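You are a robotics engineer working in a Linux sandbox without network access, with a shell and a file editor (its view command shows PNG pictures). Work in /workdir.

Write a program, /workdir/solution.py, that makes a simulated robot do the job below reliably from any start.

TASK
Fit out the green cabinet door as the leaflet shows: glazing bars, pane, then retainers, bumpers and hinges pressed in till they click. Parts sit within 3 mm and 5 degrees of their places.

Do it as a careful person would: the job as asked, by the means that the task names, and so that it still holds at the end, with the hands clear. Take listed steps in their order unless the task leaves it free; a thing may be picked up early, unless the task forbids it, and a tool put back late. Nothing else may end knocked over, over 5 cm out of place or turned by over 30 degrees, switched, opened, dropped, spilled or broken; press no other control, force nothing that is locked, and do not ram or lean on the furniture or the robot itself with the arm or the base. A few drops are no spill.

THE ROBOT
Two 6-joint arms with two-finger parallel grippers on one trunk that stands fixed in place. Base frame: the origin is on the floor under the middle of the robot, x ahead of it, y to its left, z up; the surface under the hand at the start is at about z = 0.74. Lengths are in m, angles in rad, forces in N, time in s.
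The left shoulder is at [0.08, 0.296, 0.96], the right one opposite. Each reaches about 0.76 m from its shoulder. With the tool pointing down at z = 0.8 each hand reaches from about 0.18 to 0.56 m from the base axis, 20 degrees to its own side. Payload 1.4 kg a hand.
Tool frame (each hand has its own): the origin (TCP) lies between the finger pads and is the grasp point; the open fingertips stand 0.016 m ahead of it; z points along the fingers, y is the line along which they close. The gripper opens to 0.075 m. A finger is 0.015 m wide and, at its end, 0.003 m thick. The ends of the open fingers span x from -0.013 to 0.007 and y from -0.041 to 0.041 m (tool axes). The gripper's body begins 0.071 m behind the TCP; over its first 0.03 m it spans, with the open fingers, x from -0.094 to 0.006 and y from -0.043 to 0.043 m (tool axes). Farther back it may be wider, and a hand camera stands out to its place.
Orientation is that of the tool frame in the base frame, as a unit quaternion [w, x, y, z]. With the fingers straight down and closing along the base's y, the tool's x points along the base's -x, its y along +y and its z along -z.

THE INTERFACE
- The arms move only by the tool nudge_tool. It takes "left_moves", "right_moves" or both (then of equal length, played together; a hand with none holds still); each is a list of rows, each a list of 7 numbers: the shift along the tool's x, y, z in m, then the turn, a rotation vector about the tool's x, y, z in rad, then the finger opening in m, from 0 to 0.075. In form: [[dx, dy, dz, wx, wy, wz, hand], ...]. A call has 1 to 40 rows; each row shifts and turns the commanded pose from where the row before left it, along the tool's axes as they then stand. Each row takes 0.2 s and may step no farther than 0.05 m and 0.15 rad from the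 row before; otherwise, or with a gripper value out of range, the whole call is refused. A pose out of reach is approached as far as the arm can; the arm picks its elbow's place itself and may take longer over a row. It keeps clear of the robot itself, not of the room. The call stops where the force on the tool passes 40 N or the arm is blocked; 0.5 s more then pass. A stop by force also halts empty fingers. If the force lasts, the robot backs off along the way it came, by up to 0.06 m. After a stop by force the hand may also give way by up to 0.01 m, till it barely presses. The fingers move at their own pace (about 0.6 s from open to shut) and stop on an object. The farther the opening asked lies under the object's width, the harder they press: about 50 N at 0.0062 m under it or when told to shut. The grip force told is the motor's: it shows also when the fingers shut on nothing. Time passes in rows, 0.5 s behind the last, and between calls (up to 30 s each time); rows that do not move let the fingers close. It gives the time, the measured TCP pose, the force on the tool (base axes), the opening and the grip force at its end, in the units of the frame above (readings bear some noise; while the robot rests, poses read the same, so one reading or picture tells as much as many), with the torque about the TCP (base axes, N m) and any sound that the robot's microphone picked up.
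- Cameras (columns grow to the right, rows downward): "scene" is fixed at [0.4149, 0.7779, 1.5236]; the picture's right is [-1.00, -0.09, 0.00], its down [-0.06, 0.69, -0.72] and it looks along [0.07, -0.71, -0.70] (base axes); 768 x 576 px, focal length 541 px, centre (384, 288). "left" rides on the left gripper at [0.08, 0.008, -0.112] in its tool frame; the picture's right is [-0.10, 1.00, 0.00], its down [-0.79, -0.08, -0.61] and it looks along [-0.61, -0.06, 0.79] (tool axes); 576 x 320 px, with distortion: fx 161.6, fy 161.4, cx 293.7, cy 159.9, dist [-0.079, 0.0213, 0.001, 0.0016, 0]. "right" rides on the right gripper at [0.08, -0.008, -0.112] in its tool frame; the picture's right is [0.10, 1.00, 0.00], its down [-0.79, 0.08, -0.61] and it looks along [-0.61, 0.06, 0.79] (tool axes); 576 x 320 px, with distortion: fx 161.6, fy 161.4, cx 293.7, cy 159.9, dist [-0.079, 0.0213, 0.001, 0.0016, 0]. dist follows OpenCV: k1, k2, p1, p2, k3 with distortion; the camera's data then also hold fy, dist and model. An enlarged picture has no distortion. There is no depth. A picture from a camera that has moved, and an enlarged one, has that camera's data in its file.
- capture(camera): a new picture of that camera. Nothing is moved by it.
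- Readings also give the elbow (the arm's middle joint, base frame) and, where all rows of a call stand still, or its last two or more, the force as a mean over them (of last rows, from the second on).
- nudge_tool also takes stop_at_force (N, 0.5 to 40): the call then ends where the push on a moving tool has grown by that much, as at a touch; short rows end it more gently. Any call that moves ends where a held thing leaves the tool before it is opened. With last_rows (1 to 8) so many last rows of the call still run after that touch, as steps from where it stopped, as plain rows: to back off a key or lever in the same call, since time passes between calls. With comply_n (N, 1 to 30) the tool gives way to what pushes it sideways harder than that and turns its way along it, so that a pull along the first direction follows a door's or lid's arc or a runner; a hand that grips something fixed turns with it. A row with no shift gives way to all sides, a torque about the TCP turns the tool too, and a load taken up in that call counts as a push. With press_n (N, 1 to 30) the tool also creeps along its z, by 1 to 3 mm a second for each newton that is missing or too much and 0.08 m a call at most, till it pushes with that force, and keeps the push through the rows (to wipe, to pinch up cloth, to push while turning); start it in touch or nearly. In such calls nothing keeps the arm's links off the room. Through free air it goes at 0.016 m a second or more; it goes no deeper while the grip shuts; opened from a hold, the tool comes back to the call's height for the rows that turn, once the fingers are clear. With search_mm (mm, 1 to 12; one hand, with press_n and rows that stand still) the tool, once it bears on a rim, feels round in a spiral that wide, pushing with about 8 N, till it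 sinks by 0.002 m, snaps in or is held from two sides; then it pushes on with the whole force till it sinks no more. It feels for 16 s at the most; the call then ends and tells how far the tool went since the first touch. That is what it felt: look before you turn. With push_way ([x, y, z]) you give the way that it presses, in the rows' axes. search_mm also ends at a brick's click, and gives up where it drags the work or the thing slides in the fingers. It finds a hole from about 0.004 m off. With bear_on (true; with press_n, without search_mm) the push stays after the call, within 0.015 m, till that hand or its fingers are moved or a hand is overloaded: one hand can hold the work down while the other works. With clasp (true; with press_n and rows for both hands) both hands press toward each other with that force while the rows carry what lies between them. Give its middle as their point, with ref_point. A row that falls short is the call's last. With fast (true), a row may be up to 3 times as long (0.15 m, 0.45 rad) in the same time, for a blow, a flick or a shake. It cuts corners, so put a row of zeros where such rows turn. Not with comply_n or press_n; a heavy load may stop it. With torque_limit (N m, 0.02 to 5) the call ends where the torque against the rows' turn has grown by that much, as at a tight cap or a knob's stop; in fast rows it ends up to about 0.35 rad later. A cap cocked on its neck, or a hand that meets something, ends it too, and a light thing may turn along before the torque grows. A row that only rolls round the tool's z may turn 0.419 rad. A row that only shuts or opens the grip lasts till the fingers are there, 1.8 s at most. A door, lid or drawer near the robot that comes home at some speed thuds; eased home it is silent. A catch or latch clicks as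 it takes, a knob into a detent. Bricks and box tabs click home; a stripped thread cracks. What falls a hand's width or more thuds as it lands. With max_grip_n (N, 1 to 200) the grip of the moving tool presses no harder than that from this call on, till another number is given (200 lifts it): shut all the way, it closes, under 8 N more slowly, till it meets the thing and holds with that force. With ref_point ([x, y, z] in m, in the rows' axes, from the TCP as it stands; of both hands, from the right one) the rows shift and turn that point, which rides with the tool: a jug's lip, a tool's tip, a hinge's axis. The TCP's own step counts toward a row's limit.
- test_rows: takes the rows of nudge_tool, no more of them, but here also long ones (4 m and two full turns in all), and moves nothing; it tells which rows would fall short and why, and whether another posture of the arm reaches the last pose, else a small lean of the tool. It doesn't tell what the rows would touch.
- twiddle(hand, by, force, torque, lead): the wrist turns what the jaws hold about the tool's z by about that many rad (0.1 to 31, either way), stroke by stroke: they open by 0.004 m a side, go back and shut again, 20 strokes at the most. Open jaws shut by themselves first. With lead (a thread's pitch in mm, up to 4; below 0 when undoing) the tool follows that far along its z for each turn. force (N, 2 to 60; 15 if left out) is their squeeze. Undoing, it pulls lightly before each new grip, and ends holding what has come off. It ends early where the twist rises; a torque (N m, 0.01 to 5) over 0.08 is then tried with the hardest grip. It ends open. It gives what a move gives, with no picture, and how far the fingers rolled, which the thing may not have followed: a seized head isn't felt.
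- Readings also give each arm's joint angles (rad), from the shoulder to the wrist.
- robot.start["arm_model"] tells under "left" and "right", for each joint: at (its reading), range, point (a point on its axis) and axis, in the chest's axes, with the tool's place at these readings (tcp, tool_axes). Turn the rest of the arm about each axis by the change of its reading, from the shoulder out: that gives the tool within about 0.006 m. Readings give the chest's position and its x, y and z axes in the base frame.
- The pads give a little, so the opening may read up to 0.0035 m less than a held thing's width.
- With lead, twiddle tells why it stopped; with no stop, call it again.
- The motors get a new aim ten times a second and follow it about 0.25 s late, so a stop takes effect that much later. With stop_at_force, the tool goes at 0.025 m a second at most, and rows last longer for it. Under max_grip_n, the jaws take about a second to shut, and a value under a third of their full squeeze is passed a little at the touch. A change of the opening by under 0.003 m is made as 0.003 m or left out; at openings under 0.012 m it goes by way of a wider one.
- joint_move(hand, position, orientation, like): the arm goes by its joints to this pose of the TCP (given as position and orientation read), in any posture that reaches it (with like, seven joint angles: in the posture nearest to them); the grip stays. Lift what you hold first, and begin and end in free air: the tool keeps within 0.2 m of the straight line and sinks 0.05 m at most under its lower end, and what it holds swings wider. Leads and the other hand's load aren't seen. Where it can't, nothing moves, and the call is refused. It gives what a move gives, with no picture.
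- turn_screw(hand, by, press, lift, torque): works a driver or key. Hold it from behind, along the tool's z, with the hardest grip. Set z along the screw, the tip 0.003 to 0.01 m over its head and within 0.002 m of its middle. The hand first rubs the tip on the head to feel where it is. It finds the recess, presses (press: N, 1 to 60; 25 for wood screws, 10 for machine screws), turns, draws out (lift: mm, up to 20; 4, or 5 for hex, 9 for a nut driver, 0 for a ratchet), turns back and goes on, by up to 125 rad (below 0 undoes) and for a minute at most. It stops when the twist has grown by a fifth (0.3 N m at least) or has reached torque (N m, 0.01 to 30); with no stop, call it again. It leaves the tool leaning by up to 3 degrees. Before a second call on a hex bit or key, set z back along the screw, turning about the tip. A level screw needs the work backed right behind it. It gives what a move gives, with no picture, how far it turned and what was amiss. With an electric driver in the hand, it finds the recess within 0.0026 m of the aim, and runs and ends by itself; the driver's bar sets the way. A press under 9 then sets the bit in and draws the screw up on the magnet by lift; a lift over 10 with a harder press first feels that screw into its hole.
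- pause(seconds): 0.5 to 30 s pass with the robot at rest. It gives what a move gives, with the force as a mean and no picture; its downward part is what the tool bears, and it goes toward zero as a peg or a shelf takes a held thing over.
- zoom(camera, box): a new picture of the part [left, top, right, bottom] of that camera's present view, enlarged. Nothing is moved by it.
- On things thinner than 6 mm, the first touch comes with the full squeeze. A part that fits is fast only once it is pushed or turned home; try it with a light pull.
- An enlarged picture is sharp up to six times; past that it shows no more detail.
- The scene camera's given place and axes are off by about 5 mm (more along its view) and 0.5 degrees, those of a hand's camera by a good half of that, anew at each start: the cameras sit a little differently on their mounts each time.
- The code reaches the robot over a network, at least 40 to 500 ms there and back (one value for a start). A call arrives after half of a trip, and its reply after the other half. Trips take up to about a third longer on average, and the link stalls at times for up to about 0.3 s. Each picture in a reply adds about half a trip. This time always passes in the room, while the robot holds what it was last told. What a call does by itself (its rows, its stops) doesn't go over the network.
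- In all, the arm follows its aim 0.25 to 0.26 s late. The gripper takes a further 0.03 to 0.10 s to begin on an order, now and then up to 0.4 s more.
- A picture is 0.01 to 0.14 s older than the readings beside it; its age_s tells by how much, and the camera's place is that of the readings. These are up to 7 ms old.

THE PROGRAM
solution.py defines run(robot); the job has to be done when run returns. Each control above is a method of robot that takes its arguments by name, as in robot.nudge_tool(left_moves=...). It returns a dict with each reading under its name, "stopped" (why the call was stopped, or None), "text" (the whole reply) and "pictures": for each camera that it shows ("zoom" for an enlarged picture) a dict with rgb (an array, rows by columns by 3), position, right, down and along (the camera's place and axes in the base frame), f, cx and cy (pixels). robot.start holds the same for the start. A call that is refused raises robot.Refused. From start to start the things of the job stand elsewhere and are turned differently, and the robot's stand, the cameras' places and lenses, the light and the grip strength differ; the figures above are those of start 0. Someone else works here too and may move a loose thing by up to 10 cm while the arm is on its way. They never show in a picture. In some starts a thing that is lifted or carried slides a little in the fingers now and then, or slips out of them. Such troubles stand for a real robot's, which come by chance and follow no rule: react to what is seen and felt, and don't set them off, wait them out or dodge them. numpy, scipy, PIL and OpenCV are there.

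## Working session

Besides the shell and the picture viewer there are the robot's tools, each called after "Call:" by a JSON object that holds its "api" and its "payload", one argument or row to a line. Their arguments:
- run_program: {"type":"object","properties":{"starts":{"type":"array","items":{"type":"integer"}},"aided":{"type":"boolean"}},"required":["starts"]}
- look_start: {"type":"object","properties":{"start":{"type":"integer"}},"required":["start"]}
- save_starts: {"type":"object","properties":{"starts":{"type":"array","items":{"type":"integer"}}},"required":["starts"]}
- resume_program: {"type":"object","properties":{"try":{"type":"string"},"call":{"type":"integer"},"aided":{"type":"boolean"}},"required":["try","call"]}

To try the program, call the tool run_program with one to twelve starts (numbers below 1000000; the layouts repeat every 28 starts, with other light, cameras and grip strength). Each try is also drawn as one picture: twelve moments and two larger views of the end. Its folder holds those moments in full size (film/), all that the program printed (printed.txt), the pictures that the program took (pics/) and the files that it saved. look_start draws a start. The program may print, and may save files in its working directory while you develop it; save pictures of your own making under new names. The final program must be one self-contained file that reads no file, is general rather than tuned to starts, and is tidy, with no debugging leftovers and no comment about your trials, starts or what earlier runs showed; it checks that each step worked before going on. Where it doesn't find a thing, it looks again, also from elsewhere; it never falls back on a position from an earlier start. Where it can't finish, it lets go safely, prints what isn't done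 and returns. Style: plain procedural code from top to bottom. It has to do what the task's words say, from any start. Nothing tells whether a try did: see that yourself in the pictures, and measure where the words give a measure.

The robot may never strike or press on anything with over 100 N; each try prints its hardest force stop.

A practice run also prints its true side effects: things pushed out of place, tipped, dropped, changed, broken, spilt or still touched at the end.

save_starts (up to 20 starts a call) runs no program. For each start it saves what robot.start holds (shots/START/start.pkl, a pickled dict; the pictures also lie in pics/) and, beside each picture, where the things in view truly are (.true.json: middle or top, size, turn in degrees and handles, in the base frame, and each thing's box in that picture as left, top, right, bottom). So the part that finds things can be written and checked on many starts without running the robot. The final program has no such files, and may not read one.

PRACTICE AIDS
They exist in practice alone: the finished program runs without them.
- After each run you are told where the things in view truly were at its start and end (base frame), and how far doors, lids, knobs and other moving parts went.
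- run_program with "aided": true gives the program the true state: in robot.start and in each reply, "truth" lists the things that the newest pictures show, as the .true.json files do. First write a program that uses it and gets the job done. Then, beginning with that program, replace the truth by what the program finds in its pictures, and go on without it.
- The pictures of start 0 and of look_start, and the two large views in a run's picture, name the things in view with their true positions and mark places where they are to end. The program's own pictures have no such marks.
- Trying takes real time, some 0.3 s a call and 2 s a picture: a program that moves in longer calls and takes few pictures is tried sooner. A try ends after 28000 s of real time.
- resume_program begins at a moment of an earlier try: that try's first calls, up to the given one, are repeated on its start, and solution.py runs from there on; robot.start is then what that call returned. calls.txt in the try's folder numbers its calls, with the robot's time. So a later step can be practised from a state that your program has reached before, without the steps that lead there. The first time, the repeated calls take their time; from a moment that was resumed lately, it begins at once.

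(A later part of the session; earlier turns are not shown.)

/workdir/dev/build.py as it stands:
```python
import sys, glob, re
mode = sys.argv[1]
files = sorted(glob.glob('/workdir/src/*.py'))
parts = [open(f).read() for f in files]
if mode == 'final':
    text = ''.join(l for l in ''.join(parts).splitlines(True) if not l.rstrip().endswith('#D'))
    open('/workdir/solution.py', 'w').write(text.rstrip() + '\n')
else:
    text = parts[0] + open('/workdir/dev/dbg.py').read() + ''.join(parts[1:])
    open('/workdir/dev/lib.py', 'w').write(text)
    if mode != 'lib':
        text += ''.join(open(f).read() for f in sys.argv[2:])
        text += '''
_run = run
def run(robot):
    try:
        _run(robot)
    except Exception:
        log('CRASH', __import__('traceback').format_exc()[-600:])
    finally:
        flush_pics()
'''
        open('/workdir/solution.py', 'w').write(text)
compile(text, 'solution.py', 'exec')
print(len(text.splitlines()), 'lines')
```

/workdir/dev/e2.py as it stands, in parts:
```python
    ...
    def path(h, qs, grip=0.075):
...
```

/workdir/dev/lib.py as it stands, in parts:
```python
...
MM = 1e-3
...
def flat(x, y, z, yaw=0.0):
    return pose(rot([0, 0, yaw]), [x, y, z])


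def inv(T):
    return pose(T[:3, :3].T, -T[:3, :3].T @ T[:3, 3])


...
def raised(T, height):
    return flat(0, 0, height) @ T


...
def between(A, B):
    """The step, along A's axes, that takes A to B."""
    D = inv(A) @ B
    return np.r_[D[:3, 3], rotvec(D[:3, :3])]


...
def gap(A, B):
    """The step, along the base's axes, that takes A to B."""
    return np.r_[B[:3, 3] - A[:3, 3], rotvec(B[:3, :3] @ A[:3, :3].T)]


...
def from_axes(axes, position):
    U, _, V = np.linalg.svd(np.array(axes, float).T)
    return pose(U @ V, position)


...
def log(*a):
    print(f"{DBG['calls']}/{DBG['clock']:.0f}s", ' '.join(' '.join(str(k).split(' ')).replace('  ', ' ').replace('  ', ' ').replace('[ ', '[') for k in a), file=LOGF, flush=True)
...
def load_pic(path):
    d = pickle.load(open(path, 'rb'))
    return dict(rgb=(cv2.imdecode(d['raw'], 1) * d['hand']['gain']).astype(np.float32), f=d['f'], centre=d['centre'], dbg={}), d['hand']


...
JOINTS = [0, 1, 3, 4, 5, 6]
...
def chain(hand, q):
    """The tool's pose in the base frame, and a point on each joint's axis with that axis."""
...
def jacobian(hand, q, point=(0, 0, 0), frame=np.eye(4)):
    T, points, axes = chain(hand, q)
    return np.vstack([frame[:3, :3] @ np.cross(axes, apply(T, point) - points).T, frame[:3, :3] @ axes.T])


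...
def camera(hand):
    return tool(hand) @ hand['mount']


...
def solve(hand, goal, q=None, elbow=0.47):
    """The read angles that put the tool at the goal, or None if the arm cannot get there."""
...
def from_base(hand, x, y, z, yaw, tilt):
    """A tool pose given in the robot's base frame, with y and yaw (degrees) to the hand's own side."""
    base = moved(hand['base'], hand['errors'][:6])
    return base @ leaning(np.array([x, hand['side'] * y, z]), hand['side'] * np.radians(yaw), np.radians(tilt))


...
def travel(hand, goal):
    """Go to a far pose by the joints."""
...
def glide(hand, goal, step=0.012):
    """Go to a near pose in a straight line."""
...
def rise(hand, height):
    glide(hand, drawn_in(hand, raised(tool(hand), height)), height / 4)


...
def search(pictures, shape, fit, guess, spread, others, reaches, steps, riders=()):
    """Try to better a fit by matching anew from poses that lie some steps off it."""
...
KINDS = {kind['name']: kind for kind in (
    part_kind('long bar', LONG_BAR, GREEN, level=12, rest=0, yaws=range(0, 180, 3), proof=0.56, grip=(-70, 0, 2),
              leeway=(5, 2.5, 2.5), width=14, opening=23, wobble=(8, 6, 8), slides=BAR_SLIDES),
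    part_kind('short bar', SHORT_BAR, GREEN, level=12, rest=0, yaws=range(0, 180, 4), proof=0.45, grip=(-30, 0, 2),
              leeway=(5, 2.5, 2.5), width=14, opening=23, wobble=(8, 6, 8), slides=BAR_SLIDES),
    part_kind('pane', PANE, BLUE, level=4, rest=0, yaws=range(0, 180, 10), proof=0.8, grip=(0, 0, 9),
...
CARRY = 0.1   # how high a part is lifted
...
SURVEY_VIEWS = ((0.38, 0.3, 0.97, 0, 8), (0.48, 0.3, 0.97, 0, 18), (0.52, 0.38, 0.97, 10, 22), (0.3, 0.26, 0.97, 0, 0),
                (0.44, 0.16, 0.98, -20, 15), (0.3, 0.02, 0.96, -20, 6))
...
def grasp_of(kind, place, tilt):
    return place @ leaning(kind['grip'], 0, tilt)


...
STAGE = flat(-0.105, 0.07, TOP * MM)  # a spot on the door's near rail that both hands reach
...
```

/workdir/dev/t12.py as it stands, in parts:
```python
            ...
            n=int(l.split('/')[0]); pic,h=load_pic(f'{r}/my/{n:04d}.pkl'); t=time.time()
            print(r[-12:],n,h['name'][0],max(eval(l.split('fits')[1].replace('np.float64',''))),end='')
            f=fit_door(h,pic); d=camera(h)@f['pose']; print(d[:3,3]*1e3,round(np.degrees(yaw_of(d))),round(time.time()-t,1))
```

```bash
cd /workdir; sed -n '/CHECKPOINT done11/,$p' runs/065_start24/log.txt | cut -c1-250 | head -50
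```

```text
629/1093s CHECKPOINT done11 629
635/1104s  part 1.0 17 [179.9 317.1 0.1] [0.8 1.2 0.1 -0. 0. 17.1] 0.83
635/1104s  part 0.37 11 [192.4 705.4 0. ] [-0.7 0.4 0. 0. -0. 19.5] 0.23
635/1104s  part 0.63 15 [97.1 706.4 -0.1] [-3.2 -2.2 -0.1 -0. 0. -10.5] 0.42
635/1104s  part 0.0 0 [280.6 766.6 0. ] [0. -0. 0. -0. -0. -0.] 0.0
635/1104s  part 0.26 6 [173.6 187.9 0. ] [-1.1 4.8 0. -0. 0. -10.3] 0.22
636/1104s PICK left hinge [179.9 317.1 0.1] yaw -35 tilt 61
637/1110s  travel lead [0.1 -15.6 72.2 -28.9 -6.2 -4.9]
638/1112s  hover [1.5 -12.8 -20.7 -3.4 -8.2 0.5]
639/1112s  part 0.85 115 [189. 317.3 -6. ] [7.3 5.4 -6.1 -0.6 1.5 -7.1] 0.76
640/1115s  hover [1.2 -20.4 94.1 -33.1 5.2 5.7]
641/1115s  part 0.91 135 [200. 318. 1.6] [8.6 6.9 7.6 0.9 2.2 -0.2] 0.87
641/1115s TROUBLE a pose is out of reach ['108 -110 50 y-90 t0', '190 313 40 y-126 t0']
641/1115s  where reach < fine_angles < come_down < take_hold < pick < put_in < fit_part [array([-52.1, 1398.2, 585.4, 255.4, 1012.3, -358.4]), array([-430.6, 75.2, 1674.2, 1174.6, 1564. , 7.6])]
641/1115s CHECKPOINT trouble641 641
647/1127s  part 1.0 12 [186.3 316.9 0. ] [1.4 -0.5 0. 0. 0. -12.8] 0.78
647/1127s  part 0.65 20 [203.3 712.4 0.4] [-1.9 4.2 0.4 -0.1 0.1 12.9] 0.49
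647/1127s  part 0.52 13 [102. 708.5 0.1] [-2.8 -0.1 0.1 0. 0. -13.6] 0.31
647/1127s  part 0.26 8 [282.1 786. -0. ] [-16.4 -0.5 -0. 0. -0.1 7.4] 0.0
647/1127s  part 0.44 8 [180.2 187. 0.2] [-2. 2.6 0.2 -0. -0. -16. ] 0.27
648/1127s PICK left hinge [186.3 316.9 0. ] yaw -37 tilt 64
651/1135s  part 0.93 149 [193.4 316.5 -0.5] [6. 4. -0.6 0.3 2.6 19.8] 0.89
652/1138s  hover [1. -6.8 17.3 -9.3 0.6 2.2]
653/1138s  part 0.7 122 [196.2 318.1 -0.8] [1.3 2.9 -0.3 0.9 2.7 -3.7] 0.62
657/1146s  grasp miss [-0.9 0.1 -3.3]
658/1148s  width 0.0173 52.1 [36.8 -0.6 26.9]
660/1152s  !! stopped in row 6 (left hand): the held thing left the tool; the commanded pose is now the measured one []
660/1152s TROUBLE a part slipped out of the left hand ['108 -110 50 y-90 t0', '220 235 18 y-157 t91']
660/1152s  where play < follow < glide < pick < put_in < fit_part [array([-60.7, 1322.9, 479.9, 462.8, 985.9, -330.4]), array([-430.6, 75.2, 1674.2, 1174.6, 1564. , 7.6])]
660/1152s CHECKPOINT trouble660 660
667/1164s  cand toppled hinge [-122.4 129.5] -88 0.61
667/1164s  cand toppled hinge [39.6 31.5] -94 0.52
667/1164s  cand toppled hinge [-96.4 119.5] 2 0.5
667/1164s  cand toppled hinge [-66.4 695.5] 2 0.48
667/1164s  cand toppled hinge [-116.4 105.5] -94 0.47
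667/1164s  cand toppled hinge [-2.4 691.5] 8 0.46
669/1168s  cand toppled hinge [152.1 676.2] 44 0.58
669/1168s  part 0.15 9 [151.6 676.6 25.5] [-0. 0.7 -0. 6.2 0. 1.9] 0.0
669/1168s  cand toppled hinge [32.1 688.2] 8 0.57
669/1168s  part 0.35 23 [31.2 690.6 25.6] [-0.6 2.5 0.1 19.8 -0.2 -84.7] 0.19
669/1168s  cand toppled hinge [142.1 698.2] -4 0.57
669/1168s  part 0.38 18 [137.7 699. 25.1] [-4.5 0.5 -0.4 -94.4 -0.2 -15. ] 0.09
669/1168s  cand toppled hinge [126.1 724.2] 44 0.55
669/1168s  part 0.35 9 [126.8 723.2 25.5] [-0.1 -1.2 -0. -7.8 0. 25.9] 0.0
669/1168s  cand toppled hinge [70.1 142.2] -88 0.53
669/1168s  cand toppled hinge [202.1 40.2] -82 0.53
669/1168s  part 0.0 0 [202.9 37.3 25.8] [2.9 0.3 0.3 -179.2 0.2 1.7] 0.0
671/1171s  cand toppled hinge [177.3 242.9] 20 0.68
671/1171s  part 0.5 31 [177.2 238. 26. ] [-1.8 -4.6 0.5 -60.9 -0.1 20.8] 0.36
671/1171s  cand toppled hinge [135.3 680.9] 38 0.59
```

```bash
cd /workdir; python3 - <<'E'
import sys; sys.path.insert(0,'dev')
from lib import *
for n in (635,639,641,647,651,653):
    p,h=load_pic('runs/065_start24/my/%04d.pkl'%n)
    T=chain(h,h['q'])[0]
    print(n,'q',h['q']*1e3,'aim-q',(h['aim']-h['q'])*1e3,'gap',gap(T,h['aim_pose'])*1e3, 'cam z',camera(h)[2,3]*1e3, h['adrift'])
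print(h['errors']*1e3)
print(h['points']*1e3, h['axes'], h['at'])
for q3 in (0.0,0.1,0.2,0.3,0.4,0.5,0.6,0.7,0.8):
    q=h['q'].copy(); q[2]=q3; T,P,A=chain(h,q); print(q3, np.linalg.norm(P[3]-P[1])*1e3, np.linalg.svd(jacobian(h,q))[1][-1]*1e3)
E
sed -n 632,661p runs/065_start24/calls.txt | tr '\n' ';'; grep -h "travel lead\|hover" runs/061*/log.txt | python3 -c "
import sys,re,numpy as np
v=np.array([[float(x) for x in re.search(r'\[(.*)\]',l).group(1).split()] for l in sys.stdin]); print(len(v), np.percentile(np.abs(v[:,2]),[50,90,99,100]))"
```

```text
635 q [  -5.6  483.3 1213.2 1235.8 1609.3   31.6] aim-q [  6.2  -1.1  -3.  -18.6  -5.7   5.7] gap [  5.2  -3.7   1.3  -6.8 -22.9  -1.9] cam z 326.9094947124299 False
639 q [ -50.2 1221.1  825.8  267.2 1034.5 -345.4] aim-q [  6.   10.5   5.5 -13.9  -0.9   3. ] gap [-0.8 -4.2 -6.8 -2.7  3.5 -5. ] cam z 74.7529153692551 True
641 q [ -52.1 1398.2  585.4  255.4 1012.3 -358.4] aim-q [  5.8  10.5  54.6 -14.5  -5.5  -4.5] gap [-12.1  -5.2 -25.9  -3.   48.1 -12.5] cam z 49.17036048839661 True
647 q [  -2.9  474.9 1213.1 1237.3 1608.5   27.7] aim-q [  3.5   7.3  -2.9 -20.2   1.4   6.2] gap [  5.7  -1.4  -1.9   0.  -15.9   2.8] cam z 329.5168703281615 False
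651 q [ -65.4 1229.2  796.   204.2  973.9 -333.3] aim-q [-4.1 18.5  5.5 -6.5  1.9 -1.5] gap [ -2.4   2.9 -13.2   1.   16.8   4.8] cam z 82.30259562890319 True
653 q [ -55.9 1372.   709.2  141.2  993.3 -324.7] aim-q [  5.5  10.5  -5.5 -14.5  10.1  10.7] gap [ 1.8 -2.5 -2.9 -0.9 -3.7  8. ] cam z 32.6756045998275 True
[-23.5  24.3   1.4   1.9  -1.2  47.8   2.9   0.1  -8.  -82.6 -43.3 -29.2   3.6   0.5  -1.4  -0.7  -5.1   2.4   0.7   0.9   0.3   0.7   0.7  -0.   -1.2]
[[  60.1  300.1  919.1]
 [  74.4  314.1  960. ]
 [  86.1  325.8 1223.5]
 [ 265.   502.2 1200.7]
 [ 292.7  529.6 1126.4]
 [ 264.2  501.9 1091.4]] [[ 0.   0.  -1. ]
 [-0.7  0.7  0. ]
 [-0.7  0.7  0. ]
 [-0.7  0.7  0. ]
 [ 0.7  0.7 -0. ]
 [ 0.  -0.   1. ]] [-0.8  0.1  1.8  1.2  1.6 -0.8]
0.0 512.5834979713834 25.037418909588805
0.1 515.0299362435735 14.60323811267787
0.2 516.1897411172539 4.16366327011581
0.3 516.0600091490102 6.246982596524022
0.4 514.6410651064691 16.594793566365368
0.5 511.9364611705466 26.8460897545171
0.6 507.9529682117171 36.96720594666973
0.7 502.7005591707701 46.924211829455174
0.8 496.19238460295094 56.6825031718264
632 1100.6 s nudge_tool;633 1101.0 s zoom;634 1103.8 s nudge_tool;635 1104.3 s zoom;636 1106.2 s test_rows;637 1109.8 s nudge_tool;638 1112.2 s nudge_tool;639 1112.6 s zoom;640 1114.9 s nudge_tool;641 1115.3 s zoom;642 1118.3 s nudge_tool;643 1119.5 s joint_move;644 1123.7 s nudge_tool;645 1124.1 s zoom;646 1126.9 s nudge_tool;647 1127.3 s zoom;648 1129.3 s test_rows;649 1132.9 s nudge_tool;650 1135.0 s nudge_tool;651 1135.5 s zoom;652 1138.2 s nudge_tool;653 1138.6 s zoom;654 1140.4 s nudge_tool;655 1142.0 s nudge_tool;656 1143.6 s nudge_tool;657 1146.2 s nudge_tool;658 1147.7 s nudge_tool;659 1149.5 s nudge_tool;660 1152.0 s nudge_tool;661 1153.2 s nudge_tool;140 [10.2   24.4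   40.505 48.9  ]
```

```bash
cd /workdir; ls runs/065_start24/pics | wc -l; python3 - <<'E'
import sys,json,glob,pickle; sys.path.insert(0,'dev')
from lib import *
js=sorted(glob.glob('runs/065_start24/pics/*zoom.json'),key=lambda f:int(f.split('/')[-1].split('_')[0]))
ps=sorted(glob.glob('runs/065_start24/my/*.pkl'))
print(len(js),len(ps)); print(open(js[0]).read()[:500])
for j,f in zip(js,ps):
    n=int(f[-8:-4])
    if not 600<n<660: continue
    p,h=load_pic(f); d=json.load(open(j))
    C=from_axes([d['right'],d['down'],d['along']],d['position'])
    L=h['lens']; m0=inv(h['home'])@from_axes([L['right'],L['down'],L['along']],L['position'])
    print(n,h['name'],gap(chain(h,h['q'])[0]@m0,C)*1e3, h['q'][2].round(2))
E
```

```text
836
415 415
{"position": [0.2434, -0.4166, 1.1054], "right": [0.075, 0.9972, -0.0064], "down": [0.7935, -0.0557, 0.6061], "along": [0.604, -0.0505, -0.7954], "f": 498.9, "cx": 288.9, "cy": 199.1, "age_s": 0.022}
602 right [-0.4  0.1  0.7  1.   0.1 -0.9] 1.42
606 right [-0.4  0.4  0.9  1.  -0.8 -0.4] 0.97
607 right [-0.4  0.4  0.9  1.  -0.6 -0.4] 0.97
611 right [-0.5 -0.   1.   0.6 -1.1 -0.5] 0.99
613 right [-0.4  0.   0.5  0.3 -0.3  0.5] 0.97
615 right [-0.6 -0.   0.8 -0.1  0.8  0.5] 0.97
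617 right [-0.5  0.3  0.9  1.   0.  -0.2] 0.96
619 right [-0.8  0.3  0.6  0.1  1.3  0.1] 0.97
620 right [-0.8  0.3  0.6  0.2  1.3  0.2] 0.97
633 left [-0.1  0.2 -0.2 -0.3  0.3 -0.5] 1.53
635 left [ 1.1 -0.1 -0.9  2.  -8.4 -0.9] 1.21
639 left [  3.8   0.1   3.7   0.9 -15.2  -0.1] 0.83
641 left [-1.5 -0.3 -1.6  0.8  6.1  0.5] 0.59
645 left [-0.3  0.1 -0.   0.4  0.6  0.4] 1.53
647 left [-0.2  0.1  0.2  0.5  0.6  0.9] 1.21
651 left [-0.1 -0.1  0.4  1.2  0.1  0.4] 0.8
653 left [-0.3 -0.6 -0.2 -0.   0.8 -0.2] 0.71
```

```bash
cd /workdir; cat > dev/sway.py <<'E'
import sys,json,glob,pickle; sys.path.insert(0,'dev')
from lib import *
for run in sys.argv[1:]:
  for dd in sorted(glob.glob('runs/%s*'%run)):
    js=sorted(glob.glob(dd+'/pics/*zoom.json'),key=lambda f:int(f.split('/')[-1].split('_')[0]))
    ps=sorted(glob.glob(dd+'/my/*.pkl')); out=[]; prev={}
    if len(js)!=len(ps): print(dd,'mismatch'); continue
    G={'left':[],'right':[]}
    for j,f in zip(js,ps):
        h=pickle.load(open(f,'rb'))['hand']; d=json.load(open(j))
        C=from_axes([d['right'],d['down'],d['along']],d['position'])
        L=h['lens']; m0=inv(h['home'])@from_axes([L['right'],L['down'],L['along']],L['position'])
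        G[h['name']].append((int(f[-8:-4]),between(chain(h,h['q'])[0]@m0,C),h['q'][2],bool(h['held'])))
    for name,g in G.items():
        if not g: continue
        med=np.median([x[1] for x in g],0)
        for n,x,q3,held in g:
            e=x-med
            if np.linalg.norm(e[:3])>0.0012 or np.linalg.norm(e[3:])>0.005: out.append('%d%s:%.1f/%.0f(%.1f)'%(n,name[0]+'H'*held,np.linalg.norm(e[:3])*1e3,np.linalg.norm(e[3:])*1e3,q3))
    print(dd[5:],len(js),' '.join(out[:14]),len(out))
E
python3 dev/sway.py 061 065 056 037
```

```text
061_start119 222 70lH:1.2/1(0.9) 71lH:1.2/1(0.9) 83lH:1.6/4(1.0) 171lH:1.5/2(1.0) 194l:1.8/7(1.5) 201l:1.4/2(1.9) 336lH:1.2/2(0.9) 498lH:1.5/6(0.8) 499lH:1.4/5(0.8) 573lH:1.6/5(0.7) 11r:1.3/3(1.5) 12r:1.3/3(1.5) 13r:1.4/3(1.5) 15r:1.7/1(1.4) 22
061_start120 219 345lH:1.9/3(0.8) 346lH:1.7/2(0.8) 467lH:1.2/2(1.4) 468lH:1.3/2(1.4) 7r:1.4/6(1.9) 15r:1.5/2(1.4) 16r:1.4/2(1.4) 303rH:2.0/2(1.0) 304rH:2.0/3(1.0) 315rH:1.8/2(0.9) 319r:2.0/2(0.8) 320r:2.0/2(0.8) 12
061_start121 200 96lH:1.3/2(1.0) 354lH:2.0/5(0.9) 612lH:1.3/2(0.6) 15r:1.3/1(1.4) 16r:1.3/1(1.4) 261rH:1.7/2(1.0) 262rH:1.7/2(1.0) 276rH:1.5/2(1.0) 280r:2.0/2(0.9) 281r:2.0/2(0.9) 10
061_start122 240 396lH:1.2/1(0.8) 678l:1.3/5(0.8) 680l:1.7/3(0.9) 354rH:1.3/2(1.1) 355rH:1.2/2(1.1) 649rH:1.7/1(1.0) 650rH:1.7/1(1.0) 7
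061_start123 227 397lH:1.3/3(0.8) 352rH:1.4/1(1.0) 353rH:1.4/1(1.0) 367rH:1.2/0(0.9) 371r:1.4/0(0.9) 372r:1.4/0(0.9) 6
061_start124 198 155lH:1.2/2(0.9) 195lH:1.3/3(1.3) 424lH:1.3/3(1.4) 425lH:1.3/3(1.4) 5r:1.8/4(1.7) 250rH:1.3/1(1.0) 251rH:1.3/1(1.0) 269r:1.2/1(0.9) 270r:1.4/2(0.9) 9
061_start125 214 118l:1.3/0(0.9) 15r:1.8/1(1.4) 16r:1.8/1(1.4) 284rH:1.8/3(1.1) 285rH:1.8/3(1.1) 296rH:1.8/1(1.0) 300r:1.8/2(1.0) 301r:1.7/2(1.0) 598rH:1.8/3(0.9) 599rH:2.1/4(0.9) 10
061_start126 195 15r:1.6/1(1.4) 16r:1.6/1(1.4) 24r:1.6/1(2.0) 25r:1.6/2(2.0) 243rH:2.4/3(1.0) 244rH:2.6/3(1.0) 258rH:1.9/1(1.0) 262r:1.7/3(0.9) 263r:1.6/2(0.9) 9
061_start127 183 98lH:0.3/5(1.0) 100lH:0.7/5(0.9) 109l:1.2/6(0.8) 110l:1.2/6(0.8) 16r:1.5/3(1.4) 248r:1.2/4(1.0) 6
061_start128 191 114l:1.5/4(0.9) 115l:1.3/3(0.9) 568lH:1.2/3(0.7) 15r:1.8/1(1.4) 16r:1.8/1(1.4) 250rH:1.5/1(1.1) 251rH:1.5/1(1.1) 262rH:1.9/0(1.1) 266r:1.4/3(1.0) 267r:1.4/2(1.0) 524r:1.7/3(1.5) 11
061_start129 199 86lH:1.4/1(0.9) 178lH:1.3/1(1.3) 15r:1.4/2(1.4) 16r:1.5/2(1.4) 24r:1.2/1(2.0) 25r:1.2/1(2.0) 241rH:2.1/3(1.0) 242rH:2.1/2(1.0) 256rH:1.8/2(1.0) 260r:1.9/3(0.9) 261r:1.9/2(0.9) 11
061_start130 218 90lH:1.3/1(1.0) 207lH:2.8/4(0.8) 15r:1.4/2(1.4) 16r:1.4/2(1.4) 298rH:1.8/2(1.0) 299rH:1.8/2(1.0) 313rH:1.7/1(1.0) 317r:1.6/1(0.9) 318r:1.7/1(0.9) 9
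065_start24 415 116lH:3.2/6(0.8) 507l:1.6/3(1.7) 537lH:2.1/10(1.9) 564lH:15.5/43(0.6) 635l:1.5/9(1.2) 639l:5.3/15(0.8) 641l:2.2/6(0.6) 761l:1.2/6(1.3) 837l:1.2/5(1.2) 871l:0.5/5(1.5) 907l:0.7/5(1.5) 993l:1.3/7(1.2) 1049l:1.0/7(1.3) 15r:1.5/1(1.4) 22
056_start57 228 213lH:0.3/5(1.4) 624lH:3.5/14(0.6) 629lH:1.3/2(2.2) 660lH:1.2/2(2.4) 15r:1.7/2(1.4) 16r:1.6/2(1.4) 254rH:1.7/2(1.0) 255rH:1.7/2(1.0) 267rH:1.7/2(1.0) 271r:1.8/2(1.0) 272r:1.7/2(1.0) 564rH:1.5/3(0.9) 12
056_start58 320 96lH:0.9/6(1.0) 202lH:1.3/4(1.4) 233lH:1.3/3(1.2) 289lH:0.7/5(1.3) 302lH:1.8/4(1.3) 303lH:1.8/5(1.3) 323lH:1.8/5(1.3) 497lH:1.2/1(0.9) 537lH:1.3/1(0.9) 538lH:1.3/1(0.9) 3r:1.2/1(1.5) 15r:1.5/1(1.4) 16r:1.5/1(1.4) 24r:1.3/0(2.0) 22
056_start60 226 86lH:3.1/5(1.0) 129lH:1.5/3(1.0) 130lH:1.6/3(1.0) 301lH:1.4/3(0.9) 302lH:1.4/3(0.9) 481lH:1.4/2(2.0) 482lH:1.4/2(2.0) 660l:1.3/1(1.8) 15r:1.5/1(1.4) 16r:1.5/1(1.4) 21r:1.3/4(1.8) 22r:1.3/3(1.8) 259rH:1.6/1(1.0) 260rH:1.7/1(1.0) 17
056_start61 214 87lH:1.4/2(0.9) 132lH:1.4/3(1.1) 331lH:1.8/3(0.8) 332lH:2.1/4(0.8) 388l:1.3/1(1.7) 15r:1.2/1(1.4) 16r:1.2/1(1.4) 266rH:1.6/1(1.0) 270r:1.6/1(0.9) 271r:1.6/1(0.9) 10
056_start62 263 37l:0.5/7(1.5) 38l:0.5/7(1.5) 194lH:1.6/2(1.2) 200lH:2.0/6(1.3) 607l:1.2/4(0.8) 720lH:0.9/8(2.0) 15r:1.2/2(1.4) 16r:1.2/1(1.4) 257rH:1.4/2(1.0) 258rH:1.4/2(1.0) 272rH:1.4/1(1.0) 276r:1.3/1(0.9) 277r:1.5/1(0.9) 13
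056_start63 214 75lH:1.5/6(0.9) 76lH:1.6/6(0.9) 481l:1.9/3(0.8) 606lH:1.4/3(0.6) 231rH:1.3/0(1.1) 232rH:1.3/0(1.1) 246rH:1.5/1(1.1) 250r:1.4/1(1.0) 251r:1.4/1(1.0) 9
056_start64 214 28l:0.6/6(1.5) 97lH:1.4/1(0.9) 293l:1.1/6(1.5) 485l:0.3/6(1.5) 493l:0.8/5(0.9) 15r:1.4/1(1.4) 16r:1.5/2(1.4) 235rH:1.9/1(1.0) 236rH:1.6/1(1.0) 247rH:1.8/1(1.0) 251r:1.9/1(0.9) 252r:1.9/1(0.9) 12
056_start65 264 375lH:1.2/1(0.9) 577lH:2.2/4(0.6) 734l:0.2/5(1.9) 735l:0.5/7(1.9) 15r:1.5/1(1.4) 16r:1.5/1(1.4) 297rH:1.6/1(1.0) 298rH:1.6/1(1.0) 309rH:1.7/1(1.0) 313r:1.5/2(0.9) 314r:1.4/2(0.9) 11
037_start100 234 63l:1.0/5(2.1) 154lH:1.4/2(1.1) 224l:1.2/2(2.0) 419lH:1.6/3(1.4) 420lH:1.4/4(1.4) 509l:1.5/2(0.8) 510l:1.5/2(0.8) 632l:1.2/1(0.8) 15r:1.7/1(1.4) 16r:1.7/1(1.4) 24r:1.4/1(2.0) 25r:1.4/1(2.0) 293rH:2.1/1(1.1) 294rH:2.1/1(1.1) 17
037_start101 249 232lH:1.2/2(1.3) 409lH:1.2/2(0.9) 660l:1.2/3(1.2) 15r:1.5/1(1.4) 16r:1.5/1(1.4) 325rH:1.7/0(1.0) 326rH:1.7/0(1.0) 337rH:1.5/1(1.0) 341r:1.9/1(0.9) 342r:1.9/1(0.9) 10
037_start102 1085 100lH:1.6/3(1.0) 237lH:1.1/9(1.5) 395lH:1.8/5(1.4) 396lH:1.9/5(1.4) 843lH:1.3/2(1.4) 913lH:1.4/5(1.4) 1857lH:1.4/3(1.4) 1858lH:1.5/3(1.4) 1880lH:1.6/4(1.4) 9
037_start103 207 121lH:1.3/2(2.2) 125lH:1.7/5(1.0) 126lH:2.0/5(1.0) 157lH:1.3/2(0.9) 309lH:1.3/1(0.9) 310lH:1.3/1(0.9) 478lH:2.1/5(0.8) 479lH:1.9/4(0.8) 15r:1.4/2(1.4) 16r:1.4/2(1.4) 267rH:1.7/2(1.1) 268rH:1.7/2(1.1) 279rH:1.6/1(1.0) 283r:1.8/1(1.0) 15
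037_start112 216 150lH:2.0/3(1.1) 298lH:1.4/1(2.7) 302lH:2.4/6(0.8) 303lH:2.1/6(0.8) 339lH:1.5/3(2.5) 410l:1.2/5(1.5) 479lH:0.5/5(0.8) 15r:1.5/1(1.4) 16r:1.6/1(1.4) 245r:0.4/6(1.5) 260rH:1.8/0(1.0) 261rH:1.8/1(1.0) 275rH:1.5/1(1.0) 279r:2.0/1(0.9) 15
037_start113 218 71lH:1.7/2(1.0) 72lH:1.6/2(1.0) 105lH:0.7/9(1.1) 329l:1.6/4(0.9) 330l:1.8/4(0.9) 543l:1.4/2(0.9) 550l:1.2/3(1.0) 556lH:1.4/6(0.7) 15r:1.5/1(1.4) 16r:1.5/1(1.4) 263rH:2.1/1(1.0) 264rH:2.2/1(1.0) 278rH:2.0/1(1.0) 282r:2.0/1(0.9) 17
037_start114 208 83lH:2.3/3(1.0) 208lH:0.9/7(1.2) 3r:1.2/2(1.5) 15r:1.2/1(1.4) 16r:1.2/1(1.4) 238rH:1.7/1(1.0) 239rH:1.7/1(1.0) 253rH:1.7/4(1.0) 256rH:1.6/2(1.0) 257rH:1.6/2(1.0) 271rH:1.8/2(0.9) 274rH:2.3/3(1.0) 275rH:2.3/3(1.0) 288rH:1.7/1(0.9) 16
037_start115 212 173l:1.5/3(0.9) 15r:1.4/1(1.4) 16r:1.4/1(1.4) 278rH:1.6/1(1.0) 282r:1.3/0(0.9) 283r:1.4/0(0.9) 6
037_start96 215 414lH:1.3/3(1.4) 418lH:1.3/1(1.4) 15r:1.3/1(1.4) 16r:1.3/1(1.4) 256rH:1.6/1(1.0) 257rH:1.6/1(1.0) 271rH:1.7/1(1.0) 275r:1.6/1(0.9) 276r:1.6/1(0.9) 9
037_start97 206 313l:1.7/3(0.8) 453lH:1.7/3(0.8) 454lH:1.6/3(0.8) 523l:1.4/3(0.9) 611l:1.2/2(0.8) 269r:1.3/1(1.0) 270r:1.3/1(1.0) 7
037_start98 212 165l:1.4/2(0.9) 166l:1.4/2(0.9) 16r:1.2/2(1.4) 21r:1.3/1(1.8) 267rH:1.3/2(1.0) 268rH:1.3/2(1.0) 282rH:1.7/2(1.0) 286r:1.6/1(0.9) 287r:1.6/1(0.9) 557rH:1.2/3(1.0) 558rH:1.4/3(1.0) 11
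037_start99 215 297lH:1.4/3(0.8) 530l:1.4/3(0.9) 245rH:1.4/2(1.1) 246rH:1.5/2(1.1) 264r:1.3/2(1.0) 265r:1.2/3(1.0) 6
```

```bash
cd /workdir; cat > dev/e31.py <<'E'

def sample(hand, n=5):
    for _ in range(n):
        r = hand['robot'].pause(seconds=0.5); q = np.array(r['left_joint angles'])[JOINTS]
        log('   t', r['clock'], (hand['aim'] - q) * 1e3, r['left_wrist_force'])
def run(robot):
    hand = pickle.load(open('/workdir/runs/065_start24/my/0635.pkl', 'rb'))['hand']; hand['robot'] = robot
    kind = KINDS['hinge']; place = flat(0.1799, 0.3171, 0, np.radians(-35)); tilt = np.radians(61)
    g = grasp_of(kind, place, tilt)
    for rep in range(2):
        travel(hand, raised(g, CARRY)); log('travel', hand['q'] * 1e3, (hand['aim'] - hand['q']) * 1e3, hand['reply']['clock']); sample(hand)
        glide(hand, raised(g, 0.055)); log('glide', hand['q'] * 1e3, (hand['aim'] - hand['q']) * 1e3, hand['reply']['clock']); sample(hand)
        glide(hand, flat(0.009, 0, 0.05) @ g); glide(hand, flat(0.009, 0, 0.1) @ g); glide(hand, flat(0.009, 0, 0.052) @ g); log('glide', hand['q'] * 1e3, (hand['aim'] - hand['q']) * 1e3, hand['reply']['clock']); sample(hand)
        rise(hand, 0.06)
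        travel(hand, from_base(hand, *SURVEY_VIEWS[1])); log('view', hand['q'] * 1e3, (hand['aim'] - hand['q']) * 1e3, hand['reply']['clock']); sample(hand, 3)
E
python3 dev/build.py dev dev/e31.py
```

```text
1660 lines
```

Call:
{"api": "resume_program", "payload": {
  "try": "065_start24",
  "call": 636,
  "aided": true
}}

```text
start 24: the program ran to its end; ended at 1193 s after 50 calls; force stops 0; side effects: none; picture: runs/066_start24/film.png
truly, at the start (base frame, m): long glazing bar middle [0.474, 0.202, 0.746], turned 2.0 degrees; short glazing bar middle [0.461, 0.257, 0.746], turned -88.0 degrees; short glazing bar middle [0.495, 0.289, 0.746], turned -90.0 degrees; clear pane middle [0.455, -0.368, 0.757], turned 19.0 degrees; glass retainer middle [0.403, 0.393, 0.758], turned -79.0 degrees; glass retainer middle [0.454, 0.402, 0.758], turned -79.0 degrees; glass retainer middle [0.505, 0.412, 0.758], turned -79.0 degrees; glass retainer middle [0.412, 0.345, 0.758], turned -79.0 degrees; stem bumper middle [0.463, 0.355, 0.757], turned -79.0 degrees; stem bumper middle [0.514, 0.365, 0.757], turned -79.0 degrees; cup hinge middle [0.646, 0.26, 0.78], turned -104.0 degrees; cup hinge middle [0.725, 0.263, 0.78], turned -126.0 degrees; green door frame middle [0.535, -0.05, 0.751], turned -90.0 degrees; fittings block middle [0.458, 0.379, 0.748], turned -79.0 degrees
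truly, at the end (base frame, m): long glazing bar middle [0.536, -0.05, 0.751], turned -90.0 degrees; short glazing bar middle [0.536, -0.009, 0.751], turned -90.0 degrees; short glazing bar middle [0.535, -0.091, 0.751], turned -90.0 degrees; clear pane middle [0.535, -0.05, 0.774], turned 90.0 degrees; glass retainer middle [0.622, -0.05, 0.765], turned -125.0 degrees; glass retainer middle [0.535, 0.087, 0.765], turned -118.0 degrees; glass retainer middle [0.448, -0.05, 0.765], turned -136.0 degrees; glass retainer middle [0.535, -0.187, 0.765], turned -126.0 degrees; stem bumper middle [0.43, -0.205, 0.763], turned -139.0 degrees; stem bumper middle [0.431, 0.105, 0.763], turned -113.0 degrees; cup hinge middle [0.643, -0.16, 0.79], turned -90.0 degrees; cup hinge middle [0.725, 0.263, 0.78], turned -126.0 degrees; fittings block middle [0.457, 0.378, 0.748], turned -80.0 degrees; green door frame middle [0.535, -0.05, 0.751], turned -90.0 degrees
```

```bash
cd /workdir; cut -c1-170 runs/066_start24/log.txt
```

```text
1/1110s  travel lead [-1.1 -15.7 77.8 -37.7 -13.6 -1.5]
1/1110s travel [-58.7 1193.4 627.2 426.6 1027.8 -354.4] [-1.1 -15.7 77.8 -37.7 -13.6 -1.5] 1109.8
1/1110s  t 1111.5 [-0.9 -16.3 64. -37.2 -13.7 -1.9] [3.6, 0.4, 1.9]
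1/1110s  t 1113.0 [-0.9 -16.3 63. -37.2 -13.7 -1.9] [4.2, 0.3, 2.4]
1/1110s  t 1114.4 [-0.9 -16.3 63. -37.2 -13.7 -1.9] [3.3, 0.8, 2.2]
1/1110s  t 1115.8 [-0.9 -16.3 63. -37.2 -11.7 -1.9] [3.1, 0.5, 2.8]
1/1110s  t 1117.2 [-0.9 -16.3 61. -37.2 -11.7 -1.9] [2.9, -0.3, 2.3]
2/1119s glide [-53.6 1233.7 804.9 273.9 1023.2 -341.9] [1.1 -11.2 10.5 -21.4 -5. 5.8] 1119.4
2/1119s  t 1120.8 [3.5 -9.5 9.5 -19.5 -4.8 7.8] [-11.8, -1.2, 0.7]
2/1119s  t 1122.3 [3.5 -9.5 9.5 -19.5 -4.8 7.8] [-11.4, -1.1, 0.8]
2/1119s  t 1123.8 [3.5 -9.5 10.5 -19.5 -4.8 7.8] [-11.0, -0.3, 0.0]
2/1119s  t 1125.2 [3.5 -11.5 10.5 -19.5 -4.8 7.8] [-11.5, -1.3, 0.0]
2/1119s  t 1126.7 [3.5 -11.5 10.5 -19.5 -4.8 7.8] [-11.4, -1.0, 0.3]
5/1132s glide [-53.2 1279.1 703.7 288.8 1022.3 -343.6] [8.4 18.3 -26.7 26.6 -3.2 4.8] 1132.5
5/1132s  t 1134.0 [7.2 18.4 -25. 25.4 -3.9 5.2] [-18.2, -1.6, 1.6]
5/1132s  t 1135.4 [7.2 18.4 -23. 25.4 -3.9 5.2] [-16.9, -0.9, 1.5]
5/1132s  t 1136.8 [7.2 18.4 -23. 25.4 -3.9 5.2] [-16.5, -1.6, 1.6]
5/1132s  t 1138.2 [7.2 16.4 -21. 25.4 -3.9 5.2] [-16.6, -1.2, 1.7]
5/1132s  t 1139.6 [7.2 16.4 -21. 25.4 -3.9 5.2] [-16.0, -1.6, 2.9]
7/1145s view [-6.3 481.2 1214.8 1225.4 1617.8 30.9] [8.7 -28. 14.4 12.7 7.4 6.3] 1145.3
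7/1145s  t 1146.7 [7.4 -28.8 14.2 13.1 7.2 6.2] [5.4, 1.2, 0.8]
7/1145s  t 1148.1 [7.4 -28.8 14.2 13.1 7.2 6.2] [5.4, 1.2, 1.3]
7/1145s  t 1149.6 [7.4 -28.8 14.2 13.1 7.2 6.2] [5.6, 0.3, 1.5]
8/1153s  travel lead [-2.2 -4. 48.8 -26.5 -15.3 -6.9]
8/1153s travel [-57.6 1181.8 656.1 415.3 1029.6 -349. ] [-2.2 -4. 48.8 -26.5 -15.3 -6.9] 1153.2
8/1153s  t 1154.7 [-1.9 -4.3 44. -26.2 -16.7 -6.9] [5.5, -0.5, 2.4]
8/1153s  t 1156.2 [-1.9 -4.3 42. -26.2 -15.7 -6.9] [5.4, -0.7, 2.7]
8/1153s  t 1157.7 [-1.9 -4.3 42. -26.2 -15.7 -6.9] [4.1, -0.6, 3.1]
8/1153s  t 1159.1 [-1.9 -4.3 42. -26.2 -15.7 -6.9] [4.3, -0.3, 2.7]
8/1153s  t 1160.7 [-1.9 -4.3 40. -26.2 -15.7 -6.9] [4.2, 1.1, 2.2]
9/1163s glide [-58.1 1223.9 799.1 269.5 1018.9 -344. ] [5.6 -1.4 16.3 -17. -4.5 1.8] 1162.9
9/1163s  t 1164.3 [5.5 -2.5 16.4 -16.5 -4.6 1.8] [-1.8, -0.1, 1.9]
9/1163s  t 1165.7 [5.5 -2.5 16.4 -16.5 -4.6 1.8] [-2.7, -0.9, 2.0]
9/1163s  t 1167.2 [5.5 -2.5 16.4 -16.5 -4.6 1.8] [-2.6, -0.4, 0.9]
9/1163s  t 1168.5 [5.5 -2.5 16.4 -16.5 -4.6 1.8] [-2.3, -0.4, 1.6]
9/1163s  t 1170.0 [5.5 -2.5 16.4 -16.5 -4.6 1.8] [-1.9, -0.2, 1.2]
12/1175s glide [-52.4 1278.5 637.2 326.7 1025. -346.8] [9.4 -10. 39.6 -11.2 -3. 3.7] 1175.4
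12/1175s  t 1176.8 [9. -7.5 35.8 -14.5 -3. 4. ] [-18.2, -1.2, 1.3]
12/1175s  t 1178.3 [9. -9.5 37.8 -14.5 -3. 4. ] [-17.4, -1.1, 1.2]
12/1175s  t 1179.7 [9. -9.5 37.8 -14.5 -3. 4. ] [-16.5, -1.2, 1.5]
12/1175s  t 1181.1 [9. -9.5 39.8 -14.5 -3. 4. ] [-16.9, -0.8, 0.2]
12/1175s  t 1182.5 [9. -9.5 39.8 -14.5 -3. 4. ] [-16.6, -0.2, 0.9]
14/1188s  travel lead [11.3 -28.4 9.3 17.5 9.6 11.1]
14/1188s view [-8.9 481.7 1219.9 1220.7 1615.5 26.2] [11.3 -28.4 9.3 17.5 9.6 11.1] 1188.3
14/1188s  t 1189.7 [11.4 -28.8 9.2 16.1 9.2 11.2] [7.2, 0.4, 1.3]
14/1188s  t 1191.2 [11.4 -28.8 9.2 16.1 9.2 11.2] [6.0, 0.5, 1.9]
14/1188s  t 1192.6 [11.4 -28.8 9.2 16.1 9.2 11.2] [6.1, 1.0, 0.5]
```

```bash
cd /workdir; python3 dev/build.py lib; cat > /tmp/t.py <<'E'
import sys,pickle; sys.path.insert(0,'dev')
from lib import *
h=pickle.load(open('runs/065_start24/my/0653.pkl','rb'))['hand']
k=KINDS['hinge']; place=flat(0.196,0.318,0,np.radians(-37))
for gz in (36,50,62):
  for tilt in (55,60,64,68,72,76,80,85):
    kk=dict(k,grip=np.array([4,0,gz])*MM); row=[]
    for ht in (0,0.03,0.055,0.1):
        g=raised(grasp_of(kk,place,np.radians(tilt)),ht); q=solve(h,g,h['at'],0.3)
        row.append(None if q is None else (round(q[2],2),round(q[3],2)))
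    g=grasp_of(kk,place,np.radians(tilt))
    q=solve(h,grasp_of(kk,STAGE,np.radians(tilt)),h['at'])
    print(gz,tilt,'cam',round((g@h['mount'])[2,3]*1e3),[str(r).replace('np.float64','') for r in row], None if q is None else q.round(2))
E
python3 /tmp/t.py | tr -d "()'"
```

```text
1636 lines
36 55 cam 48 [None, None, None, None] [ 0.8  0.6  2.  -0.2  2.2  0.6]
36 60 cam 35 [None, None, None, None] [ 0.8  0.6  2.1 -0.4  2.3  0.5]
36 64 cam 25 [0.63, 0.18, 0.63, 0.24, 0.61, 0.3, 0.48, 0.46] [ 0.8  0.6  2.1 -0.5  2.3  0.5]
36 68 cam 15 [0.77, 0.0, 0.79, 0.05, 0.78, 0.1, 0.73, 0.22] [ 0.9  0.7  2.2 -0.7  2.4  0.4]
36 72 cam 5 [0.86, -0.17, 0.89, -0.12, 0.9, -0.07, 0.87, 0.04] [ 0.9  0.7  2.2 -0.8  2.4  0.4]
36 76 cam -5 [0.93, -0.32, 0.97, -0.28, 0.98, -0.24, 0.97, -0.14] [ 0.9  0.8  2.2 -1.   2.5  0.3]
36 80 cam -14 [0.96, -0.47, 1.01, -0.43, 1.04, -0.39, 1.05, -0.3] [ 0.9  0.8  2.3 -1.1  2.5  0.2]
36 85 cam -26 [0.98, -0.65, 1.04, -0.62, 1.08, -0.58, 1.11, -0.5] [ 0.9  0.9  2.2 -1.4  2.5  0.1]
50 55 cam 62 [None, None, None, None] [ 0.8  0.6  2.  -0.1  2.2  0.6]
50 60 cam 49 [None, None, None, None] [ 0.8  0.6  2.1 -0.3  2.3  0.5]
50 64 cam 39 [0.63, 0.21, 0.62, 0.27, 0.59, 0.34, 0.38, 0.53] [ 0.8  0.6  2.1 -0.5  2.3  0.5]
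50 68 cam 29 [0.78, 0.02, 0.79, 0.08, 0.77, 0.14, 0.69, 0.27] [ 0.9  0.6  2.2 -0.6  2.4  0.4]
50 72 cam 19 [0.88, -0.15, 0.9, -0.09, 0.9, -0.04, 0.85, 0.07] [ 0.9  0.7  2.2 -0.8  2.4  0.4]
50 76 cam 9 [0.95, -0.3, 0.98, -0.26, 0.98, -0.21, 0.96, -0.1] [ 0.9  0.7  2.2 -0.9  2.5  0.3]
50 80 cam 0 [0.99, -0.45, 1.03, -0.41, 1.04, -0.37, 1.04, -0.27] [ 0.9  0.8  2.3 -1.1  2.5  0.2]
50 85 cam -12 [1.01, -0.63, 1.06, -0.6, 1.09, -0.56, 1.11, -0.47] [ 0.9  0.9  2.3 -1.3  2.5  0.1]
62 55 cam 74 [None, None, None, None] [ 0.8  0.5  2.  -0.1  2.2  0.6]
62 60 cam 61 [None, None, None, None] [ 0.8  0.5  2.1 -0.3  2.3  0.5]
62 64 cam 51 [0.63, 0.23, 0.61, 0.3, 0.55, 0.38, None] [ 0.8  0.6  2.1 -0.4  2.3  0.5]
62 68 cam 41 [0.79, 0.04, 0.78, 0.11, 0.76, 0.17, 0.66, 0.31] [ 0.9  0.6  2.2 -0.6  2.4  0.4]
62 72 cam 31 [0.89, -0.13, 0.9, -0.07, 0.89, -0.01, 0.83, 0.11] [ 0.9  0.6  2.2 -0.7  2.4  0.4]
62 76 cam 21 [0.96, -0.29, 0.98, -0.23, 0.98, -0.18, 0.95, -0.07] [ 0.9  0.7  2.3 -0.9  2.5  0.3]
62 80 cam 12 [1.01, -0.44, 1.04, -0.39, 1.05, -0.34, 1.03, -0.24] [ 0.9  0.7  2.3 -1.1  2.5  0.2]
62 85 cam 0 [1.03, -0.62, 1.08, -0.58, 1.1, -0.54, 1.11, -0.45] [ 0.9  0.8  2.3 -1.3  2.5  0.1]
```

```bash
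cd /workdir; python3 - <<'E'
import glob,re
rows=[]
for d in sorted(glob.glob('runs/03[0-7]_*')+glob.glob('runs/061_*')):
    try: L=open(d+'/log.txt').read().split('\n')
    except: continue
    for i,l in enumerate(L):
        m=re.search(r'PICK left hinge \[(\S+) (\S+) .*yaw (\S+) tilt (\d+)',l)
        if not m: continue
        seg=[]
        for x in L[i+1:]:
            if 'PICK' in x or 'DONE' in x: break
            seg.append(x)
        pr=[int(re.search(r'press (\d+)',x).group(1)) for x in seg if re.search(r'  press (\d+)',x)]
        parts=[x for x in seg if '  part' in x][:2]
        dx=float(re.search(r'\[(\S+)',parts[-1]).group(1))-float(m.group(1)) if parts else 0
        lack=[abs(float(re.search(r'\[(.*)\]',x).group(1).split()[2])) for x in seg if 'hover' in x or 'travel lead' in x]
        rows.append((int(m.group(4)),d[5:].replace('start',''),round(float(m.group(1))),round(float(m.group(2))),int(m.group(3)),round(dx),max(pr) if pr else 0,round(max(lack+[0])),sum('grasp miss' in x for x in seg),sum('AGAIN' in x for x in seg)))
rows.sort(reverse=True)
print(len(rows))
for r in rows[:26]: print(r)
import numpy as np
print(np.percentile([r[5] for r in rows],[0,5,50,95,100]))
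E
```

```text
111
(56, '061_125', 209, 280, -23, 1, 37, 25, 1, 0)
(56, '037_97', 208, 283, -23, 4, 23, 29, 1, 0)
(56, '031_41', 208, 285, -23, 2, 23, 12, 1, 0)
(53, '061_128', 195, 381, -8, 1, 30, 11, 1, 0)
(53, '037_100', 196, 384, -9, 1, 23, 6, 1, 0)
(53, '030_16', 197, 384, -9, 2, 23, 9, 1, 0)
(51, '061_122', 192, 279, -16, 1, 23, 3, 1, 0)
(51, '033_66', 188, 280, -20, 4, 16, 4, 1, 0)
(50, '061_121', 157, 426, -21, 4, 23, 14, 1, 0)
(50, '031_38', 192, 281, -16, 0, 23, 42, 3, 0)
(50, '031_37', 156, 431, -21, 4, 0, 14, 1, 0)
(49, '033_65', 157, 427, -21, 3, 23, 3, 1, 0)
(49, '031_34', 163, 323, 13, 2, 23, 19, 2, 0)
(48, '033_62', 161, 321, 14, 6, 16, 28, 1, 0)
(47, '061_127', 114, 328, 3, 1, 30, 12, 1, 0)
(47, '061_119', 142, 448, 12, 1, 16, 15, 1, 0)
(47, '037_99', 115, 326, 2, 0, 16, 43, 1, 0)
(47, '037_115', 176, 282, 11, 1, 37, 42, 1, 0)
(47, '033_63', 142, 447, 12, 1, 30, 2, 1, 0)
(47, '031_43', 113, 328, 3, 1, 30, 0, 1, 0)
(47, '031_36', 133, 320, -22, 2, 30, 34, 2, 0)
(47, '031_33', 76, 314, -7, 2, 23, 4, 1, 0)
(46, '061_129', 121, 322, 9, 1, 23, 15, 1, 0)
(46, '061_124', 167, 308, -15, 1, 23, 22, 1, 0)
(46, '061_123', 126, 415, -34, 1, 30, 12, 1, 0)
(46, '061_120', 131, 320, -22, 2, 23, 26, 1, 0)
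[-2. -1.  1.  4.  6.]
```

```bash
cd /workdir; ls; wc -l src/*.py; ls runs | tail -5
```

```text
dev
pics
runs
shots
solution.py
src
start0
   97 src/a_math.py
   87 src/b_shapes.py
  306 src/c_arm.py
  222 src/d_see.py
  170 src/e_look.py
  275 src/f_pick.py
  239 src/g_fit.py
  171 src/h_run.py
 1567 total
064_start25
064_start26
064_start27
065_start24
066_start24
```

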